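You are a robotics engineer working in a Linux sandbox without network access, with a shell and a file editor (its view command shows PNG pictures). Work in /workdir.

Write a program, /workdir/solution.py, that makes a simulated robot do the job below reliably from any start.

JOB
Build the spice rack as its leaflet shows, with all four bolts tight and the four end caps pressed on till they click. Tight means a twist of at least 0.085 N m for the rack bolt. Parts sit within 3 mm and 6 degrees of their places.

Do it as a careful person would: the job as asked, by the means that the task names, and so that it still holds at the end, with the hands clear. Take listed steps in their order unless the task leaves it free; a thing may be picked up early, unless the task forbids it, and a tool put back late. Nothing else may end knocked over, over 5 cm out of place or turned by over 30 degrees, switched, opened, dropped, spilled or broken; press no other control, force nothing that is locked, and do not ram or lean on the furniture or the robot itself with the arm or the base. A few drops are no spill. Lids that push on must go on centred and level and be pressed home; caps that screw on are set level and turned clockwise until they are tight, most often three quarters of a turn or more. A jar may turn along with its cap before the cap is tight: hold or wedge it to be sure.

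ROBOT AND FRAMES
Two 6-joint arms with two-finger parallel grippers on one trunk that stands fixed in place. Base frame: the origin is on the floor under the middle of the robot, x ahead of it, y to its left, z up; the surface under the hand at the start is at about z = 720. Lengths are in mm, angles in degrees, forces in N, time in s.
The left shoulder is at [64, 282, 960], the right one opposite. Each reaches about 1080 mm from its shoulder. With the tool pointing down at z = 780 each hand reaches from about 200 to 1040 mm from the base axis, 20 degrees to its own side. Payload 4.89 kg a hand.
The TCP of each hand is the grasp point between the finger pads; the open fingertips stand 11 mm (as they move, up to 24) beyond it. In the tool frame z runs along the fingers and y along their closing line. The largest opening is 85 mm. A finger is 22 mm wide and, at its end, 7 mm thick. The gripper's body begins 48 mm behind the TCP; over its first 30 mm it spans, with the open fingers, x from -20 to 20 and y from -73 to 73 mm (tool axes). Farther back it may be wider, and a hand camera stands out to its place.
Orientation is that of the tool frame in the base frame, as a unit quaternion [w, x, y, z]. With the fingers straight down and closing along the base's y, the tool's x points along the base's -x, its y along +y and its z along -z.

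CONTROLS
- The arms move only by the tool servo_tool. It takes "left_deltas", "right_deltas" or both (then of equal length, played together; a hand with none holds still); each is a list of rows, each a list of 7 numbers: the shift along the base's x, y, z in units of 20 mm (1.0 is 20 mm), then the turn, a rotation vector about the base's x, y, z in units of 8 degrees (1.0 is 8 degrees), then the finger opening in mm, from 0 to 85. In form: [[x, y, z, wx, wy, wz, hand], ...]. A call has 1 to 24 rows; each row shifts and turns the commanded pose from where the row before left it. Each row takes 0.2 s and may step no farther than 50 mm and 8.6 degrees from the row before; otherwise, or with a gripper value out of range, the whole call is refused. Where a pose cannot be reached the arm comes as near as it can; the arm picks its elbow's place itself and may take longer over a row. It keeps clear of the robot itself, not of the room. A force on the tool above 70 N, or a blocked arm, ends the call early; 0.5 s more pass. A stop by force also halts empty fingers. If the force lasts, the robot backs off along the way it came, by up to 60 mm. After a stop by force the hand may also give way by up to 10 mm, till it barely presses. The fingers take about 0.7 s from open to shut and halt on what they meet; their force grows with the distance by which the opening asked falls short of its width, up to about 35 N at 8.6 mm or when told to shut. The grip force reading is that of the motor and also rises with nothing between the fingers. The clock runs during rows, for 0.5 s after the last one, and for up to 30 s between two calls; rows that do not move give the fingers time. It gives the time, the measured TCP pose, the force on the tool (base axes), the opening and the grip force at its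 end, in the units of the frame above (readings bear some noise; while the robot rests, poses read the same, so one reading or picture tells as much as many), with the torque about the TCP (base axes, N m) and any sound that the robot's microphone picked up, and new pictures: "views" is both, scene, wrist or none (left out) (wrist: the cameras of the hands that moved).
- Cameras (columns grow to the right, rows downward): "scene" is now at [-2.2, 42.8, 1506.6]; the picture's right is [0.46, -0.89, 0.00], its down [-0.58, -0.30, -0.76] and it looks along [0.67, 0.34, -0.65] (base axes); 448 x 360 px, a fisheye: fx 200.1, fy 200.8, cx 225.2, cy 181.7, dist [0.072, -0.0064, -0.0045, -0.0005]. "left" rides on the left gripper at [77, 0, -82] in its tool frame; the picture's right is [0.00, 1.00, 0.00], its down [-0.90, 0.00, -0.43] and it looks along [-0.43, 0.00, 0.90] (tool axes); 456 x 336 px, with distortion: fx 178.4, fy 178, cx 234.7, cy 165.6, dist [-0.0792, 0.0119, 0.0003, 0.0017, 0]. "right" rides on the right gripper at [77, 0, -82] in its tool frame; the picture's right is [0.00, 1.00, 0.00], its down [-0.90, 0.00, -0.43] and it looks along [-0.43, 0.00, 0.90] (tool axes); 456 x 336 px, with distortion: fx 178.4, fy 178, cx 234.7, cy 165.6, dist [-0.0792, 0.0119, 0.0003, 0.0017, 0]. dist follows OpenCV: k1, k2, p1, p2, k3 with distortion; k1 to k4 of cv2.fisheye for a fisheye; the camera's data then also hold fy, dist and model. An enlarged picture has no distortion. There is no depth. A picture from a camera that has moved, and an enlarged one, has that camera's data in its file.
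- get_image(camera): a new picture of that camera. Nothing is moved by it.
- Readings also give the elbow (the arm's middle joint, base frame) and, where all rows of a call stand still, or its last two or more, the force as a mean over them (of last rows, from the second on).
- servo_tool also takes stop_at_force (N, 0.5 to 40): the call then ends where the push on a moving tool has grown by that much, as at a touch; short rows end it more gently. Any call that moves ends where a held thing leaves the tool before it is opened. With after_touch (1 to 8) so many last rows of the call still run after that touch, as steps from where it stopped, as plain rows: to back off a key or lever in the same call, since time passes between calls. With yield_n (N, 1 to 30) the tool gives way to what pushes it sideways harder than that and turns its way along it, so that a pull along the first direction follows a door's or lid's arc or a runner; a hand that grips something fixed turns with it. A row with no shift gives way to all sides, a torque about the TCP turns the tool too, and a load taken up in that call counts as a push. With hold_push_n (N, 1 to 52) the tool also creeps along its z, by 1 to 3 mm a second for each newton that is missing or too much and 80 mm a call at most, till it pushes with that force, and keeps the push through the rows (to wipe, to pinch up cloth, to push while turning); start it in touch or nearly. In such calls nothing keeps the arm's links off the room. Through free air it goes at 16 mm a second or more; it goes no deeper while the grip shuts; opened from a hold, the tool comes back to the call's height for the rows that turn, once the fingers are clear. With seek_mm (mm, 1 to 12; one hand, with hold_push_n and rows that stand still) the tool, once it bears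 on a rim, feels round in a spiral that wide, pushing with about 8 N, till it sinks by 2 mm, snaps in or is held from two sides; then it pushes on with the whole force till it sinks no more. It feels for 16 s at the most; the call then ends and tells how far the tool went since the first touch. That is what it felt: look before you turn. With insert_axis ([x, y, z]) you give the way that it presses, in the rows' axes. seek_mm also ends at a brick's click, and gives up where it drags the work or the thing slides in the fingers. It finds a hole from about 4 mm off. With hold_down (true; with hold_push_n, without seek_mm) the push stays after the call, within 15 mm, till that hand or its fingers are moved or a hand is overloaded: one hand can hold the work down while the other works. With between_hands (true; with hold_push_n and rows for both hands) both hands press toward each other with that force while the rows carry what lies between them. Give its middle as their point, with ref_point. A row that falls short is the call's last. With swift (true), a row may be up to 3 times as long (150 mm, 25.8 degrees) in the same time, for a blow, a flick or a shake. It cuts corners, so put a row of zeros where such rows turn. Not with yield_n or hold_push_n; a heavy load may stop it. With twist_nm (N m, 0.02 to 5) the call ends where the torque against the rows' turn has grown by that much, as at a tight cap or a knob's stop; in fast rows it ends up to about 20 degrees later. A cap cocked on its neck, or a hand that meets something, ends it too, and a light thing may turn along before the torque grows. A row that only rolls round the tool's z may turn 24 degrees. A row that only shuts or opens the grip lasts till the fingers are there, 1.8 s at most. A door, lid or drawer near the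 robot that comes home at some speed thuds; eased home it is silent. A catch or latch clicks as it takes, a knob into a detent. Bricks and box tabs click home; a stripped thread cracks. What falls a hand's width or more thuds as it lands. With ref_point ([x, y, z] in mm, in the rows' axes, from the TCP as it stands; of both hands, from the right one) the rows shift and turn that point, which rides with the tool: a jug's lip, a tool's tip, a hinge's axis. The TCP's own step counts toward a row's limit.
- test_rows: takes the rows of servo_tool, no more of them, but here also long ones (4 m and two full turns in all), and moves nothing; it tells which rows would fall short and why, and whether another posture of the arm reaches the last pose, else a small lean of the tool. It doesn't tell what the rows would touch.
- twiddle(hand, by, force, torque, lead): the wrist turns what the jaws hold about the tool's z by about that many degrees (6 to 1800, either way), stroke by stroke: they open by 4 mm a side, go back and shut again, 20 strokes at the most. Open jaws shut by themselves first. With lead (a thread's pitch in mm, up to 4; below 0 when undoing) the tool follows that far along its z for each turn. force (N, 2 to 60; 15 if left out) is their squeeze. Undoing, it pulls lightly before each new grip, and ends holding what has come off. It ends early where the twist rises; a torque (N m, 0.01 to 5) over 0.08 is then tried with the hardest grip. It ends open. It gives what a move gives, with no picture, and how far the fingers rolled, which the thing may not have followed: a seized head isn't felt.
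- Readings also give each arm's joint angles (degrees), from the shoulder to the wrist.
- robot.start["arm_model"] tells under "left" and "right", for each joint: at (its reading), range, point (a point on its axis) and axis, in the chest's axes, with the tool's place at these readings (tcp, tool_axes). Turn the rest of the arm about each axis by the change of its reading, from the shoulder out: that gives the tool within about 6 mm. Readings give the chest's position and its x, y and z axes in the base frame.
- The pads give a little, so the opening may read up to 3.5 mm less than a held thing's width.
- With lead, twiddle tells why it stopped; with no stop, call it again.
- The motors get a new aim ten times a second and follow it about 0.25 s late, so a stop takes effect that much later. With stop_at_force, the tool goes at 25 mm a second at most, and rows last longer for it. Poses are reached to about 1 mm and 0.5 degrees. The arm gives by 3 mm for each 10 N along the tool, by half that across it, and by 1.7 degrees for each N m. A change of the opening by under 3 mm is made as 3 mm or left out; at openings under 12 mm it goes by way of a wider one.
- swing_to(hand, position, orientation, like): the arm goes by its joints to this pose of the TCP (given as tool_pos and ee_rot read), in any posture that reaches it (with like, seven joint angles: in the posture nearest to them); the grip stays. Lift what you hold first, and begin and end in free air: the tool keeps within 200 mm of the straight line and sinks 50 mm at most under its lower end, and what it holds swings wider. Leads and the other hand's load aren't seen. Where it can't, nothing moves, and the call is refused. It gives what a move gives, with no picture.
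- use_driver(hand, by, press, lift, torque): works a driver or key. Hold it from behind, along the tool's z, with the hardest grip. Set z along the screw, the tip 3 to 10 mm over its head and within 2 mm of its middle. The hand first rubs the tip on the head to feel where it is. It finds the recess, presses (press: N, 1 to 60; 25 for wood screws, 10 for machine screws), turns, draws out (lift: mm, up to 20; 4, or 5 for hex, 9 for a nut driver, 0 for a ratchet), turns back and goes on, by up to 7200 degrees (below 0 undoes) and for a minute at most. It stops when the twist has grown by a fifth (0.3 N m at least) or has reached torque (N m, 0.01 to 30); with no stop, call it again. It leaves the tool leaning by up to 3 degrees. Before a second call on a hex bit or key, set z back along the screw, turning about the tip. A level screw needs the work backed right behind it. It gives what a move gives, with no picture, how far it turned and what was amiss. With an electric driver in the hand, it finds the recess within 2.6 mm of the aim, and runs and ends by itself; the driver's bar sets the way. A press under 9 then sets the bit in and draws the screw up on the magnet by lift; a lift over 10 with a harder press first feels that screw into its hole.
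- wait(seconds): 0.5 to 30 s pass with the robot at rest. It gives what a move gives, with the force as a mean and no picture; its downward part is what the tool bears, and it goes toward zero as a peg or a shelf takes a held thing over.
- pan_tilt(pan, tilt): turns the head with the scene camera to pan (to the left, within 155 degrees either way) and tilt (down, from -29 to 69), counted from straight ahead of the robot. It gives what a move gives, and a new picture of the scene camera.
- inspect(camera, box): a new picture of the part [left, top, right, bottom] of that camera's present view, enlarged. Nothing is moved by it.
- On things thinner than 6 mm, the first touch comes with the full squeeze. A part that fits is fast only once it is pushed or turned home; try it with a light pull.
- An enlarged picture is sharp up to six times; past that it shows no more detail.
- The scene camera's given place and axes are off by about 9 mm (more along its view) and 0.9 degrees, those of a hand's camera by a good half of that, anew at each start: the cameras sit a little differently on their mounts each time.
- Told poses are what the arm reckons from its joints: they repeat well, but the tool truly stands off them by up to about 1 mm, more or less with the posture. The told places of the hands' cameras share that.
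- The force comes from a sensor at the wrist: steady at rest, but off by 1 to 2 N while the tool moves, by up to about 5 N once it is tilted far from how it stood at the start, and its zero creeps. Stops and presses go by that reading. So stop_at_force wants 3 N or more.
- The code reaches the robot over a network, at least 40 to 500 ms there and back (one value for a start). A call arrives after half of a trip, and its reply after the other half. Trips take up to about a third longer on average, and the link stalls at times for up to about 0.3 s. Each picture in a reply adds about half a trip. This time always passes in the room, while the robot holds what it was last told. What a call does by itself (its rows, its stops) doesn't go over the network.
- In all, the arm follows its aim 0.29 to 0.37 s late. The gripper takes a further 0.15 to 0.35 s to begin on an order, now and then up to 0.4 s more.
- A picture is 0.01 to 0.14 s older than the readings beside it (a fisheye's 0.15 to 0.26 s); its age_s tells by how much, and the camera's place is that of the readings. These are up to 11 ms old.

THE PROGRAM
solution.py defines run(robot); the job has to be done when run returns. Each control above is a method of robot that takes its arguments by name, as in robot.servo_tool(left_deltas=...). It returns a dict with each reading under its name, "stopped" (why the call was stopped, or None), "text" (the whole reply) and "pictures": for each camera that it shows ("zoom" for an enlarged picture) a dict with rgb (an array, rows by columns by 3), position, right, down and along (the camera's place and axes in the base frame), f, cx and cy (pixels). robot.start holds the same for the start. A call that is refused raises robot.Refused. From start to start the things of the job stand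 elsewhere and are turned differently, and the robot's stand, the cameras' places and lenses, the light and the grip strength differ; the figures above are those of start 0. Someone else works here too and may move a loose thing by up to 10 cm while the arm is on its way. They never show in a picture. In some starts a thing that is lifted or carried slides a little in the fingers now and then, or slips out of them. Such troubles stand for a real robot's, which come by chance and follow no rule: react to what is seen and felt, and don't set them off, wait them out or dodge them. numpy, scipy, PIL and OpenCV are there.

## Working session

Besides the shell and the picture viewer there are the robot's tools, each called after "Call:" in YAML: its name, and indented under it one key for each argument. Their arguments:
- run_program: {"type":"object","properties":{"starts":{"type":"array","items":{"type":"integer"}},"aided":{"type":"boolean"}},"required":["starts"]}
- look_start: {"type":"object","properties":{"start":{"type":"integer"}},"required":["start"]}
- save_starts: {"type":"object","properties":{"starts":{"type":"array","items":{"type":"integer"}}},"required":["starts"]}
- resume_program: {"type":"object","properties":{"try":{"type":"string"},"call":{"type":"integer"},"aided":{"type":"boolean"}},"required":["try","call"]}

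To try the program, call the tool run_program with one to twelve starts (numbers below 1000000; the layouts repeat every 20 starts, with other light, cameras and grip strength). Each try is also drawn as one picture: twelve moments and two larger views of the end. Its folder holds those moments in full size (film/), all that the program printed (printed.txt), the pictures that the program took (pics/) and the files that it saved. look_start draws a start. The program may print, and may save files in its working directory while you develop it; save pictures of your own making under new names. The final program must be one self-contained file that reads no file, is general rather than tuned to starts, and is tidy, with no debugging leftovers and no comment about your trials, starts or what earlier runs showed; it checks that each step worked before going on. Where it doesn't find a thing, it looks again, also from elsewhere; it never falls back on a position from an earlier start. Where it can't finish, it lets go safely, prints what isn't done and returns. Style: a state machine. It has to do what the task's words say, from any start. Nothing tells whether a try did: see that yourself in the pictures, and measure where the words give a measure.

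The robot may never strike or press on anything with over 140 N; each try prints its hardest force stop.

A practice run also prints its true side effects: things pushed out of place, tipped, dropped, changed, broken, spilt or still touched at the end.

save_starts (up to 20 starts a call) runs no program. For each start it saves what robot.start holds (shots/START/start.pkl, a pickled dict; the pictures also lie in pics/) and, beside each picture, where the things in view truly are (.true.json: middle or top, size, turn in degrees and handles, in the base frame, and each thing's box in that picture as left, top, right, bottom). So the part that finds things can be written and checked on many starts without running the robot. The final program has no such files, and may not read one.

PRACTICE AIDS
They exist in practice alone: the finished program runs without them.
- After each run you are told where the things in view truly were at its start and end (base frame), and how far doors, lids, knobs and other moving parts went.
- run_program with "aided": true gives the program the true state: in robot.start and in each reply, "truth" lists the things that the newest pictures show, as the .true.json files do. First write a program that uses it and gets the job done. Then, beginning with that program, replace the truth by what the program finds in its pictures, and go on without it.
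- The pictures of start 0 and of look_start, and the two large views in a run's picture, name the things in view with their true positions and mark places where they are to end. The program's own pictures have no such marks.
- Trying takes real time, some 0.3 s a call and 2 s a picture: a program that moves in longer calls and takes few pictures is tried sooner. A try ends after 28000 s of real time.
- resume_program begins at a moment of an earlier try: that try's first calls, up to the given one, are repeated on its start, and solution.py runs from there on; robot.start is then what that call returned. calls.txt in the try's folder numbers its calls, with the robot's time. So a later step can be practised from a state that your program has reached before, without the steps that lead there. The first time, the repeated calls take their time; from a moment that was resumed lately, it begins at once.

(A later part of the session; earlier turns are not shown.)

```bash
cd /workdir && cat build.sh && cat src/1_geometry.py src/2_pictures.py
```

```text
#!/bin/sh
# build.sh [dev [extra]]
cd /workdir
cat src/1_geometry.py src/2_pictures.py src/3_arms.py src/4_kit.py src/5_job.py > solution.py
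if [ "$1" = dev ]; then cat src/dev.py $2 >> solution.py; fi
python3 -m py_compile solution.py && wc -l solution.py
import functools
import itertools
import math
from dataclasses import dataclass

import cv2
import numpy as np
from scipy.optimize import least_squares
from scipy.spatial.transform import Rotation

BOARD_HEIGHT = 735.0


class Trouble(Exception):
    """A step did not work; the text says what was seen or felt."""


class Slipped(Trouble):
    """The thing in the fingers has left them."""


# ---------------------------------------------------------------- geometry

def turn(vector):
    """Rotation matrix of a rotation vector in degrees."""
    return Rotation.from_rotvec(vector, degrees=True).as_matrix()


def turn_vector(matrix):
    return Rotation.from_matrix(matrix).as_rotvec(degrees=True)


def wrap(angle, period=360.0):
    return (angle + period / 2) % period - period / 2


class Pose:
    """A rigid placement: a @ b chains two of them, a(points) maps points."""

    def __init__(self, pos=(0, 0, 0), rot=None, yaw=0.0):
        self.pos = np.array(pos, float)
        self.rot = turn([0, 0, yaw]) if rot is None else np.array(rot, float)

    def __matmul__(self, other):
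        return Pose(self(other.pos), self.rot @ other.rot)

    def __call__(self, points):
        return np.asarray(points, float) @ self.rot.T + self.pos

    def inverse(self):
        return Pose(-self.rot.T @ self.pos, self.rot.T)

    def shifted(self, x=0.0, y=0.0, z=0.0):
        """Moved along the base axes."""
        return Pose(self.pos + (x, y, z), self.rot)

    def at_height(self, z):
        return Pose((self.pos[0], self.pos[1], z), self.rot)

    @property
    def yaw(self):
        """Heading of the y axis, counted from the base's y."""
        return math.degrees(math.atan2(-self.rot[0, 1], self.rot[1, 1]))

    @property
    def tilt(self):
        """Angle between the z axis and the vertical, up or down."""
        return math.degrees(math.acos(min(1.0, abs(self.rot[2, 2]))))


def nudge(values):
    """The small pose of three shifts and three turns."""
    return Pose(values[:3], turn(values[3:]))


DOWN = Pose(rot=np.diag([-1.0, 1.0, -1.0]))


def hand_at(x, y, z, yaw=0.0):
    """The tool pointing straight down."""
    return Pose((x, y, z), yaw=yaw) @ DOWN


def tips_at(x, y, z, lean=0.0):
    """The tool with its shut fingertips at this point, leaning about the fingers' closing line."""
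    return Pose((x, y, z), turn([0, -lean, 0])) @ hand_at(0, 0, tip_reach(0))


def tip_reach(opening):
    """How far the fingertips stand beyond the TCP."""
    return float(np.interp(opening, [0, 20, 40, 60, 75, 85], [24, 24, 22.7, 19.3, 15.2, 11]))


def block(x, y, z):
    """Corners of a box; each argument is a half width or a pair of limits."""
    limits = [(-v, v) if np.isscalar(v) else v for v in (x, y, z)]
    return np.array(list(itertools.product(*limits)), float)


def circles(*sections):
    """Corners of a round piece along z, from pairs of radius and height."""
    angles = np.linspace(0, 2 * math.pi, 28, endpoint=False)
    return np.concatenate([np.stack([r * np.cos(angles), r * np.sin(angles), z + 0 * angles], 1) for r, z in sections])


def rounded(half_x, half_y, height, radius):
    """Corners of a box with rounded edges that hangs from z = 0."""
    ball = np.array([v for v in itertools.product((-1, 0, 1), repeat=3) if any(v)], float)
    ball *= radius / np.linalg.norm(ball, axis=1, keepdims=True)
    core = block(half_x - radius, half_y - radius, (radius - height, -radius))
    return (core[:, None] + ball).reshape(-1, 3)


# ---------------------------------------------------------------- pictures

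def camera_pose(picture):
    return Pose(picture["position"], np.stack([picture[k] for k in ("right", "down", "along")], 1))


class View:
    """An undistorted picture with its camera, corrected by the measured mounting error."""

    def __init__(self, picture, level, mount=np.zeros(6)):
        self.picture = picture
        self.camera = camera_pose(picture).shifted(z=-level) @ nudge(mount)
        self.f = picture["f"]
        self.centre = np.array([picture["cx"], picture["cy"]]) - 0.5
        self.size = np.array(picture["rgb"].shape[1::-1])
        self.channels = {}

    def project(self, points):
        local = (np.asarray(points, float) - self.camera.pos) @ self.camera.rot
        return self.centre + self.f * local[..., :2] / np.maximum(local[..., 2:], 1.0)

    def on_level(self, pixels, z):
        """Where the rays of these pixels meet the level z."""
        flat = (np.asarray(pixels, float) - self.centre) / self.f
        rays = np.concatenate([flat, np.ones_like(flat[..., :1])], -1) @ self.camera.rot.T
        return self.camera.pos + rays * ((z - self.camera.pos[2]) / rays[..., 2:])

    def shows(self, points, margin=4):
        pixels = self.project(points)
        return np.all((pixels > margin) & (pixels < self.size - 1 - margin), -1)

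    def channel(self, name):
        """One number a pixel that is high on light, wooden, teal or red things."""
        if name not in self.channels:
            r, g, b = np.moveaxis(np.sqrt(self.picture["rgb"].astype(np.float32) + 8) / 16, 2, 0)
            self.channels[name] = {"light": (r + g + b) / 3, "wood": 2 * (r - b),
                                   "teal": g + b - 2 * r, "red": 2 * (r - g)}[name]
        return self.channels[name]

    def sample(self, name, points):
        pixels = self.project(points).astype(np.float32)
        return cv2.remap(self.channel(name), pixels[..., 0], pixels[..., 1], cv2.INTER_LINEAR,
                         borderMode=cv2.BORDER_REPLICATE)


def plane_grid(half_x, half_y, cell):
    """Points of the plane z = 0: rows run along x, columns along y."""
    nx, ny = int(round(half_x / cell)), int(round(half_y / cell))
    x, y = np.mgrid[-nx:nx + 1, -ny:ny + 1] * cell
    return np.stack([x, y, np.zeros_like(x)], -1)


def likeness(image, pattern, window, floor=0.02):
    """Correlation (-1 to 1) of a pattern within its window, damped where the image is flat."""
    weight = (window / window.sum()).astype(np.float32)
    pattern = pattern - (pattern * weight).sum()
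    pattern = (pattern * weight / math.sqrt((pattern ** 2 * weight).sum())).astype(np.float32)
    image = image - image.mean()
    mean = cv2.matchTemplate(image, weight, cv2.TM_CCORR)
    spread = cv2.matchTemplate(image * image, weight, cv2.TM_CCORR) - mean ** 2
    return cv2.matchTemplate(image, pattern, cv2.TM_CCORR) / np.sqrt(np.maximum(spread, 0) + floor ** 2)


def peak(scores):
    """Offset of the highest score from the middle, in cells, and the score."""
    index = np.array(np.unravel_index(scores.argmax(), scores.shape))
    offset = index - (np.array(scores.shape) - 1) / 2
    for axis, step in enumerate(np.eye(2, dtype=int)):
        if 0 < index[axis] < scores.shape[axis] - 1:
            low, top, high = (scores[tuple(index + k * step)] for k in (-1, 0, 1))
            offset[axis] += (low - high) / min(2 * (low - 2 * top + high), -1e-9)
    return offset, float(scores.max())


class Spot:
    """A round mark: between two radii it is higher (sign 1) or lower (-1) in a channel than around."""

    def __init__(self, channel, sign, inner, outer, window):
        self.channel, self.sign = channel, sign
        self.inner, self.outer, self.window = inner, outer, window

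    def scores(self, view, pose, reach, cell):
        radius = np.linalg.norm(plane_grid(self.window, self.window, cell), axis=-1)
        pattern = np.clip((self.outer - radius) / cell + 0.5, 0, 1)
        if self.inner:
            pattern *= np.clip((radius - self.inner) / cell + 0.5, 0, 1)
        half = (round(reach / cell) + len(radius) // 2) * cell
        image = view.sample(self.channel, pose(plane_grid(half, half, cell)))
        return likeness(image, self.sign * pattern, radius <= self.window)

    def find(self, view, pose, reach, least=0.55):
        """The mark's middle, within reach of the pose in its xy plane, or None."""
        if not view.shows(pose(plane_grid(self.outer, self.outer, self.outer))).all():
            return None
        offset, score = peak(self.scores(view, pose, reach, 0.25))
        if score < least or np.abs(offset).max() * 0.25 > reach - 0.2:
            return None
        return pose([*offset * 0.25, 0])


def search_marks(view, spot, marks, guess, reach, turns):
    """Level poses near the guess for a set of marks of one height, each with its mean score, best first."""
    marks = np.array(marks, float)
    cell = 0.5 if reach <= 30 else 1.0
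    span = math.ceil(np.linalg.norm(marks[:, :2], axis=1).max()) + 1
    level = guess @ Pose((0, 0, marks[0, 2]))
    scores = spot.scores(view, level, reach + span, cell)
    half = (len(scores) // 2) * cell
    scores[~view.shows(level(plane_grid(half, half, cell)))] = 0
    middle, n = len(scores) // 2, int(reach / cell)
    best, angles = np.full((2 * n + 1, 2 * n + 1), -1.0), np.zeros((2 * n + 1, 2 * n + 1))
    for angle in np.linspace(-turns, turns, 2 * int(math.radians(turns) * (span - 1) / cell) + 1):
        cells = np.rint(Pose(yaw=angle)(marks)[:, :2] / cell).astype(int) + middle
        total = sum(scores[i - n:i + n + 1, j - n:j + n + 1] for i, j in cells) / len(marks)
        angles[total > best] = angle if span > 1 else 0
        best = np.maximum(best, total)
    found = []
    for _ in range(8):
        i, j = np.unravel_index(best.argmax(), best.shape)
        found.append((guess @ Pose(((i - n) * cell, (j - n) * cell, 0), yaw=angles[i, j]), float(best[i, j])))
        cv2.circle(best, (int(j), int(i)), int(8 / cell), -1.0, -1)
    return found


def sightings(view, spot, marks, pose, reach=2.0):
    """Pairs of a mark and where it is seen, for the marks that are seen."""
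    seen = [(mark, spot.find(view, pose @ Pose(mark), reach)) for mark in marks]
    return [(np.array(mark, float), point) for mark, point in seen if point is not None]


def fit_marks(pairs, pose):
    """The pose, shifted and turned on its level, that lays the marks on their sightings."""
    marks, points = (np.array(side) for side in zip(*pairs))

    def misses(v):
        return ((pose @ Pose((v[0], v[1], 0), yaw=v[2]))(marks) - points)[:, :2].ravel()

    v = least_squares(lambda v: np.r_[misses(v), 0.01 * v], np.zeros(3), loss="soft_l1", f_scale=0.3).x
    return pose @ Pose((v[0], v[1], 0), yaw=v[2]), float(np.sqrt(np.mean(misses(v) ** 2)))


class Solid:
    """A convex piece whose outline shows in a channel: higher inside (sign 1), lower (-1) or either (0)."""

    def __init__(self, corners, channel, sign):
        self.corners, self.channel, self.sign = np.array(corners, float), channel, sign

    def outline(self, view, pose):
        """Points of the outline in the piece's frame, and their inward normals in the picture."""
        pixels = view.project(pose(self.corners))
        hull = cv2.convexHull(pixels.astype(np.float32), returnPoints=False).ravel()
        points, normals = [], []
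        for a, b in zip(hull, np.roll(hull, -1)):
            count = int(np.clip(np.linalg.norm(self.corners[b] - self.corners[a]) / 1.2, 1, 28))
            share = (np.arange(count)[:, None] + 0.5) / count
            points.append(self.corners[a] + share * (self.corners[b] - self.corners[a]))
            along = pixels[b] - pixels[a]
            normals.append(np.tile([-along[1], along[0]] / np.linalg.norm(along), (count, 1)))
        points, normals = np.concatenate(points), np.concatenate(normals)
        seen = view.shows(pose(points))
        return points[seen], normals[seen]

    def contrast(self, view, pixels, normals, width):
        """The step across the outline at these pixels, looking so many pixels to either side."""
        image = view.channel(self.channel)
        step = 0
        for offset in (-1, -0.4, 0.4, 1):
            at = (pixels + offset * width * normals).astype(np.float32)
            step = step + np.sign(offset) / 2 * cv2.remap(image, at[..., 0], at[..., 1], cv2.INTER_LINEAR,
                                                          borderMode=cv2.BORDER_REPLICATE)
        return self.sign * step if self.sign else np.abs(step)


def fit_outline(view, solids, guess, reach, lever):
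    """The pose near the guess at which the outlines lie on edges, and the share of them that does.

    reach gives, for three shifts and three turns in the part's frame, how far to search;
    lever is the distance at which a turn is felt.
    """
    reach = np.array(reach, float)
    free = np.flatnonzero(reach)
    unit = np.where(free < 3, 1.0, math.degrees(1 / lever))
    values, step, share = np.zeros(6), 1.2, 0.0
    counts = np.ceil(reach[free] / unit / step).astype(int)
    while step > 0.03:
        pose = guess @ nudge(values)
        trials = np.stack(np.meshgrid(*(np.arange(-n, n + 1) for n in counts)), -1).reshape(-1, len(free))
        trials = trials * step * unit
        steps = []
        for solid in solids:
            points, normals = solid.outline(view, pose)
            if not len(points):
                continue
            pixels = view.project(pose(points))
            slopes = [view.project((guess @ nudge(values + 0.1 * np.eye(6)[k]))(points)) - pixels for k in free]
            scale = view.f / np.linalg.norm(pose(points) - view.camera.pos, axis=1, keepdims=True)
            moved = pixels + np.tensordot(trials, np.array(slopes) / 0.1, 1)
            steps.append(solid.contrast(view, moved, normals, np.maximum(1.3 * max(step, 0.3) * scale, 1.5)))
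        if not steps:
            return guess, 0.0
        steps = np.concatenate(steps, 1)
        stray = (((values[free] + trials) / reach[free]) ** 2).sum(1)
        best = np.argmax(np.arcsinh(steps / 0.05).mean(1) - 0.03 * stray)
        values[free] += trials[best]
        share = float((steps[best] > 0.03).mean())
        step, counts = step / 2, np.full(len(free), 3)
    return guess @ nudge(values), share
```

```bash
cd /workdir && cat src/3_arms.py src/4_kit.py
```

```text
# ---------------------------------------------------------------- arms

class Links:
    """The lengths of an arm, taken from its model, to tell how far it has to stretch."""

    def __init__(self, start, side):
        model = start["arm_model"][side]
        point, axis, tcp = np.array(model["point"]), np.array(model["axis"]), np.array(model["tcp"])
        across = axis[1]

        def in_plane(v):
            return float(np.linalg.norm(v - across * (v @ across)))

        self.shoulder = point[0] + start["chest position"]
        self.span = in_plane(point[3] - point[1]) + in_plane(point[4] - point[3])
        self.offset = float((point[5] - point[0]) @ across)
        self.wrist = abs(float((tcp - point[5]) @ axis[5]))
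        self.hand = abs(float((tcp - point[5]) @ axis[6]))

    def slack(self, pose):
        """How many mm the arm could stretch beyond this tool pose."""
        centre = pose((0, 0, -self.hand)) - self.shoulder
        radius = max(math.hypot(*centre[:2]), abs(self.offset))
        pan = math.atan2(centre[1], centre[0]) - math.asin(self.offset / radius)
        across = np.array([-math.sin(pan), math.cos(pan), 0])
        forward = np.cross(pose.rot[:, 2], across)
        end = centre - self.offset * across - self.wrist * forward / np.linalg.norm(forward)
        return self.span - float(np.linalg.norm(end))


@functools.cache
def hand_points(opening):
    """Points on the outside of the hand in the tool frame; those behind the fingers stand off a little."""
    half = opening / 2
    back, along_x, along_y = np.array([
        (0, 11, half + 7), (7, 11, half + 7), (8, 11, half + 13.5), (38, 11, half + 13.5), (45, 16, half + 30),
        (65, 23, 50 + opening / 4), (95, 26, 71 + opening / 10), (115, 34, 71), (135, 46, 51), (220, 55, 55)]).T
    points = []
    for depth in (0, 4, 7, *range(8, 220, 6)):
        x, y = np.interp(depth, back, along_x), np.interp(depth, back, along_y)
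        z = tip_reach(opening) - depth
        across = np.linspace(half if depth < 45 else 0, y, 3 if depth < 45 else 7)
        for side in (-1, 1):
            points += [(u, side * y, z) for u in np.linspace(-x, x, 5)]
            points += [(u, side * v, z) for u in (-x, x) for v in across[:-1]]
    camera = itertools.product(np.linspace(30, 105, 7), np.linspace(-28, 28, 5), (-68, -90, -112))
    return np.array([*points, *camera])


class Arm:
    """One arm with its gripper and camera. Heights count from the kit's board, as this arm feels it."""

    def __init__(self, robot, side):
        self.robot, self.side = robot, side
        self.reply = robot.start
        self.links = Links(robot.start, side)
        self.lens = robot.start["pictures"][side]
        self.level = BOARD_HEIGHT
        self.mount = np.zeros(6)
        self.calibrated = False
        self.camera = self.pose.inverse() @ camera_pose(self.lens).shifted(z=-self.level)
        self.aim = self.pose
        self.grip = min(85.0, self.read("opening"))

    def read(self, name):
        return self.reply[f"{self.side}_{name}"]

    @property
    def pose(self):
        w, x, y, z = self.read("ee_rot")
        return Pose(self.read("tool_pos"), Rotation.from_quat([x, y, z, w]).as_matrix()).shifted(z=-self.level)

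    def slack(self, pose):
        return self.links.slack(pose.shifted(z=self.level))

    def outward(self, point):
        way = (point - self.links.shoulder) * (1, 1, 0)
        return way / np.linalg.norm(way)

    def leaning(self, pose, pivot, slack=20.0):
        """The pose, leant about the pivot as far as the arm needs to reach it."""
        axis = np.cross(self.outward(pose.pos), (0, 0, 1))
        for angle in range(0, 41, 2):
            leant = Pose(pivot, turn(axis * angle)) @ pose.shifted(*-np.asarray(pivot))
            if self.slack(leant) >= slack:
                return leant
        raise Trouble(f"the {self.side} arm does not reach {np.round(pose.pos)}")

    def drawn_in(self, pose):
        """The pose, drawn toward the shoulder as far as the arm needs to reach it."""
        while self.slack(pose) < 5:
            pose = pose.shifted(*-4 * self.outward(pose.pos))
        return pose

    def play(self, poses, **options):
        """Go through these poses, one a row. Gives the reason of a stop, or None."""
        for first in range(0, len(poses), 24):
            rows = []
            for pose in poses[first:first + 24]:
                rows.append([*(pose.pos - self.aim.pos) / 20, *turn_vector(pose.rot @ self.aim.rot.T) / 8, self.grip])
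                self.aim = pose
            self.reply = self.robot.servo_tool(**{f"{self.side}_deltas": np.array(rows).tolist()}, **options)
            stop = self.reply["stopped"]
            if stop:
                self.aim = self.pose
                if "left the tool" in stop:
                    raise Slipped("the part left the fingers")
                return stop
        return None

    def line(self, targets, step):
        """Poses along straight lines; the wrist turns through yaw 0, never through 180."""
        poses, last = [], self.aim
        for target in targets:
            ends = [np.r_[p.pos, p.yaw, turn_vector(hand_at(0, 0, 0, p.yaw).rot.T @ p.rot)] for p in (last, target)]
            change = ends[1] - ends[0]
            turning = abs(change[3]) + np.linalg.norm(change[4:])
            count = max(1, math.ceil(np.linalg.norm(change[:3]) / step), math.ceil(turning / 8))
            for k in range(1, count + 1):
                v = ends[0] + change * k / count
                poses.append(Pose(v[:3], hand_at(0, 0, 0, v[3]).rot @ turn(v[4:])))
            last = target
        return poses

    def move(self, *targets, step=40.0):
        """A move through free air."""
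        stop = self.play(self.line(targets, step) + [targets[-1]])
        if stop:
            raise Trouble(f"a move was cut short: {stop}")
        if np.linalg.norm(self.pose.pos - targets[-1].pos) > 5:
            self.aim = self.pose
            raise Trouble(f"the {self.side} arm did not get to {np.round(targets[-1].pos)}")

    def travel(self, target, height):
        """Up to the height, across and down to the target."""
        above = [self.drawn_in(p.at_height(height)) for p in (self.aim, target) if p.pos[2] < height - 1]
        self.move(*above, target)

    def settle(self, target, within=0.4, lever=0.0):
        """Come down to the target anew till the readings agree; the arm ignores very small orders."""
        trim = np.zeros(3)
        for _ in range(4):
            miss = (target.pos - self.pose.pos) * (1, 1, 0)
            twist = math.radians(abs(wrap(target.yaw - self.pose.yaw)))
            if np.linalg.norm(miss) <= within and twist * lever <= 1.3 * within:
                break
            trim += 0.5 * miss
            aim = target.shifted(*trim)
            self.move(Pose(aim.pos + (0, 0, 3), turn([0, 0, 1.2 if lever else 0]) @ aim.rot), aim)

        self.grip = opening
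        self.play([self.aim])
        return self.read("opening")

    def feel_down(self, z, force=4.0, step=1.5):
        """Go slowly down to this height; true if something pushed back by that force on the way."""
        return self.play(self.line([self.aim.at_height(z)], step), stop_at_force=force) is not None

    def twiddle(self, **options):
        self.reply = self.robot.twiddle(hand=self.side, **options)
        self.aim, self.grip = self.pose, self.read("opening")
        return self.reply

    def look(self, points, margin):
        """An enlarged picture of the region around these points."""
        around = np.reshape(points, (-1, 1, 3)) + plane_grid(margin, margin, margin).reshape(-1, 3)
        local = (self.pose @ self.camera @ nudge(self.mount)).inverse()(around.reshape(-1, 3))
        flat = np.clip(local[:, :2] / np.maximum(local[:, 2:], 1.0), -1.6, 1.6)
        r2, (k1, k2) = (flat ** 2).sum(1, keepdims=True), self.lens["dist"][:2]
        pixels = (self.lens["cx"], self.lens["cy"]) + self.lens["f"] * flat * (1 + k1 * r2 + k2 * r2 ** 2)
        size = np.array(self.lens["rgb"].shape[1::-1])
        low, high = np.clip(pixels.min(0), 0, size), np.clip(pixels.max(0), 0, size)
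        extent = size * np.clip(((high - low) / size).max(), 1 / 6, 1)
        low = np.clip((low + high - extent) / 2, 0, size - extent)
        box = [int(round(v)) for v in (*low, *(low + extent))]
        return View(self.robot.inspect(camera=self.side, box=box)["pictures"]["zoom"], self.level, self.mount)


# ---------------------------------------------------------------- the kit
# The rack's frame lies on the board under the middle of the base, with y along the rack.
# A part's frame lies in the middle of its top, with x along it and y along the fingers' closing line.

PIN = Spot("light", 1, 0, 2.9, 5.5)
HOLE = Spot("wood", -1, 0, 3.5, 6.5)
RING = Spot("light", 1, 4.0, 5.5, 8.0)
HEAD = Spot("light", 1, 0, 4.8, 8.0)


@dataclass(eq=False)
class Kind:
    """What is known of one sort of part; lengths are in its own frame."""
    name: str
    boxes: list        # the room that it takes
    spot: Spot         # the look of the marks by which it is searched for
    marks: list
    on_board: list     # its outline as it shows against the board
    on_rack: list      # and against the dark rack
    in_hand: list      # points that the camera sees of it in the fingers
    width: float
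    opening: float     # of the fingers that come down round it
    depth: float       # of the fingertips under its origin
    entry: float       # height over its seat at which it can first touch
    lever: float       # distance of its fitting ends from the middle
    alike: list        # turns that leave it the same
    leans: range
    shift: float = 0.0

    @property
    def hang(self):
        return -min(box[0, 2] for box in self.boxes)

    def grasp(self, lean):
        """The tool in the part's frame, with the lower corner of the fingertips at the depth."""
        corner = 11 * math.sin(math.radians(abs(lean)))
        return tips_at(self.shift + np.clip(0.3 * lean, -4, 4), 0, corner - self.depth, lean)


def yaws(step):
    return [Pose(yaw=angle) for angle in range(0, 360, step)]


def disc(x, y, z, radius, sign):
    return Solid(circles((radius, z)) + (x, y, 0), "light", sign)


def rod_outline(channel):
    pieces = [[(6, 120.3), (6, 124.5)], [(3, 70), (3, 119)], [(3, 126), (3, 144.5)]]
    return [Solid(circles(*piece)[:, [2, 0, 1]] * (end, 1, 1), channel, 1) for piece in pieces for end in (-1, 1)]


SLAT_OUTLINE = [Solid(rounded(108, 9, 14, 0.8), "wood", 1)]
FRAME_OUTLINE = [disc(x, 0, 0, radius, sign) for x in (-18, 18) for radius, sign in ((5.5, 1), (4, -1))]
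SHELF_PINS = [(x, y, 15.3) for x in (-90, 90) for y in (-17, 17)]
SHELF_OUTLINE = [disc(*pin, 2.7, 1) for pin in SHELF_PINS]
CAP_OUTLINE = [Solid(rounded(9.25, 9.25, 11.6, 1.5), "teal", 1)]

SLAT = Kind("slat", [block(108, 9, (-14, 0))], HOLE, [(-90, 0, 0), (90, 0, 0)], SLAT_OUTLINE, SLAT_OUTLINE,
            in_hand=[(-108, 0, 0), (-50, 0, 0)], width=18, opening=27, depth=7, entry=11, lever=90,
            alike=yaws(180), leans=range(-16, 1, 4), shift=-6)
FRAME = Kind("side frame", [block(41, 9.25, (-122, 0)), block((-59.3, -40.7), 9.25, (-122, 38)),
                            block((40.7, 59.3), 9.25, (-122, 38))], RING, [(-18, 0, 0), (18, 0, 0)],
             FRAME_OUTLINE, FRAME_OUTLINE, in_hand=[(18, 0, 0), (-50, 0, 38)], width=18.5, opening=36, depth=17,
             entry=22, lever=50, alike=yaws(180), leans=range(-24, 25, 3))
SHELF = Kind("upper shelf", [block(148.5, 39.5, (-9, 0)), block(121, (-39.5, -36.5), (0, 12)),
                             block(121, (36.5, 39.5), (0, 12))], PIN, SHELF_PINS, SHELF_OUTLINE, SHELF_OUTLINE,
             in_hand=SHELF_PINS[:2], width=79, opening=85, depth=2, entry=44, lever=135, alike=yaws(180),
             leans=range(-12, 1, 4))
BOLT = Kind("bolt", [block(5, 5, (-17, 0))], Spot("wood", -1, 0, 5, 8), [(0, 0, 0)],
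            [Solid(circles((5, 0), (5, -6)), "wood", -1)], [disc(0, 0, 0, 4.7, 1), disc(0, 0, 0, 3.0, -1)],
            in_hand=[(0, 0, 0), (0, 0, -17)], width=10, opening=18, depth=5.2, entry=5.5, lever=0,
            alike=yaws(15), leans=range(0, 19, 3))
ROD = Kind("guard rod", [block(144.5, 3, 3)], Spot("wood", 1, 0, 5, 12), [(-122.4, 0, 0), (122.4, 0, 0)],
           rod_outline("wood"), rod_outline("light"), in_hand=[(-140, 0, 0), (-100, 0, 0)], width=6, opening=15,
           depth=5, entry=18, lever=130, leans=range(1), shift=-30,
           alike=[flip @ Pose(rot=turn([roll, 0, 0])) for flip in yaws(180) for roll in range(-25, 26, 5)])
CAP = Kind("end cap", [block(9.25, 9.25, (-19, 0))], Spot("teal", 1, 0, 10, 16), [(0, 0, 0)], CAP_OUTLINE, CAP_OUTLINE,
           in_hand=[(0, 0, 0), (0, 0, -19)], width=18.5, opening=29, depth=8.5, entry=6, lever=10,
           alike=yaws(90), leans=range(-21, 22, 3))

# Where the board holds the parts; each is searched for round there before it is taken.
STOCK = [*((SLAT, Pose((-165 + 36 * k, 295, 20), yaw=90)) for k in range(5)),
         *((FRAME, Pose((72, y, 122))) for y in (260, 350)),
         (SHELF, Pose((-140, 0, 17), yaw=90)),
         *((BOLT, Pose((-160 + 35 * k, -365, 22))) for k in range(4)),
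         *((ROD, Pose((-20, y, 19))) for y in (-200, -240)),
         *((CAP, Pose((-155 + 48 * k, -302, 22))) for k in range(4))]
FIXTURES = [block(1000, 1000, (-50, 0)), block(65, 150, (0, 8)), block((-65, -61), 121, (0, 20)),
            block((61, 65), 121, (0, 20)), block((35, 105), (-370, -300), (0, 102))]
BOLT_TRAVEL, CAP_TRAVEL = 5.6, 1.3


@dataclass
class Job:
    """One thing to do: an action on a part of a kind at a seat, and the marks by which the rack is found for it."""
    action: str
    kind: Kind
    seat: Pose
    spot: Spot
    marks: list


def leaflet():
    """The jobs in the leaflet's order; within a step, the seats farthest from the stock come first."""
    lower, upper = (34, 0, -34), (17, -17)
    ends = (135, -135)

    def pairs(xs, y, z):
        return [(x, side * y, z) for x in xs for side in (-1, 1)]

    jobs = [Job("fit", SLAT, Pose((x, 0, 27), yaw=90), PIN, pairs(lower[k:], 90, 23.3)) for k, x in enumerate(lower)]
    jobs += [Job("fit", FRAME, Pose((0, y, 130)), HOLE, pairs(lower, 90, 27)) for y in ends[::-1]]
    jobs += [Job("fit", SHELF, Pose((0, 0, 133), yaw=90), RING, pairs((18, -18), 135, 130))]
    for action in ("fit", "tighten"):
        jobs += [Job(action, BOLT, Pose((x, y, 139 + BOLT_TRAVEL)), PIN, pairs(upper, 90, 148.3))
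                 for y in ends for x in (18, -18)]
    jobs += [Job("fit", SLAT, Pose((x, 0, 152), yaw=90), PIN, pairs(upper[k:], 90, 148.3)) for k, x in enumerate(upper)]
    jobs += [Job("fit", ROD, Pose((x, 0, 156), yaw=90), HEAD, pairs((18, -18), 135, 139)) for x in (50, -50)]
    for y in ends:
        jobs += [Job(action, CAP, Pose((x, y, 179.6 + CAP_TRAVEL)), HEAD, [(18, y, 139), (-18, y, 139)])
                 for action in ("fit", "press") for x in (50, -50)]
    return jobs


@dataclass(eq=False)
class Part:
    kind: Kind
    pose: Pose
    seat: Pose = None
    seen: bool = False
    lost: bool = False


def board_pattern(points):
    """How dark and how wooden the full board is at these points of the rack's frame."""
    def covers(pose, box):
        local = pose.inverse()(points)[..., :2]
        return np.all((local > box[0, :2]) & (local < box[-1, :2]), -1)

    dark = covers(Pose(), block(65, 150, 0)) | covers(Pose((-140, 0, 0)), block(40, 149, 0))
    wood = covers(Pose((-83, -302, 0)), block(92, 15, 0)) | covers(Pose((-108, -365, 0)), block(70, 13, 0))
    for kind, pose in STOCK:
        if kind is SLAT:
            wood |= covers(pose, block(108, 11, 0))
    return dark.astype(np.float32), wood.astype(np.float32), covers(Pose((-20, 0, 0)), block(170, 420, 0))


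def find_board(view):
    """The rack's frame as the head camera sees it, and how well the picture matches."""
    cell, middle = 5.0, Pose((700, 0, 0))
    grid = middle(plane_grid(700, 900, cell)) + (0, 0, 14)
    light, wood = (np.where(view.shows(grid, 0), view.sample(name, grid), np.median(view.channel(name)))
                   for name in ("light", "wood"))
    best = (-1.0, middle)
    for angle in range(-30, 31, 2):
        dark, wooden, window = board_pattern(Pose(yaw=-angle)(plane_grid(380, 480, cell)))
        offset, score = peak((likeness(light, -dark, window) + likeness(wood, wooden, window)) / 2)
        if score > best[0]:
            best = (score, middle @ Pose((*offset * cell, 0), yaw=angle))
    return best[1], best[0]
```

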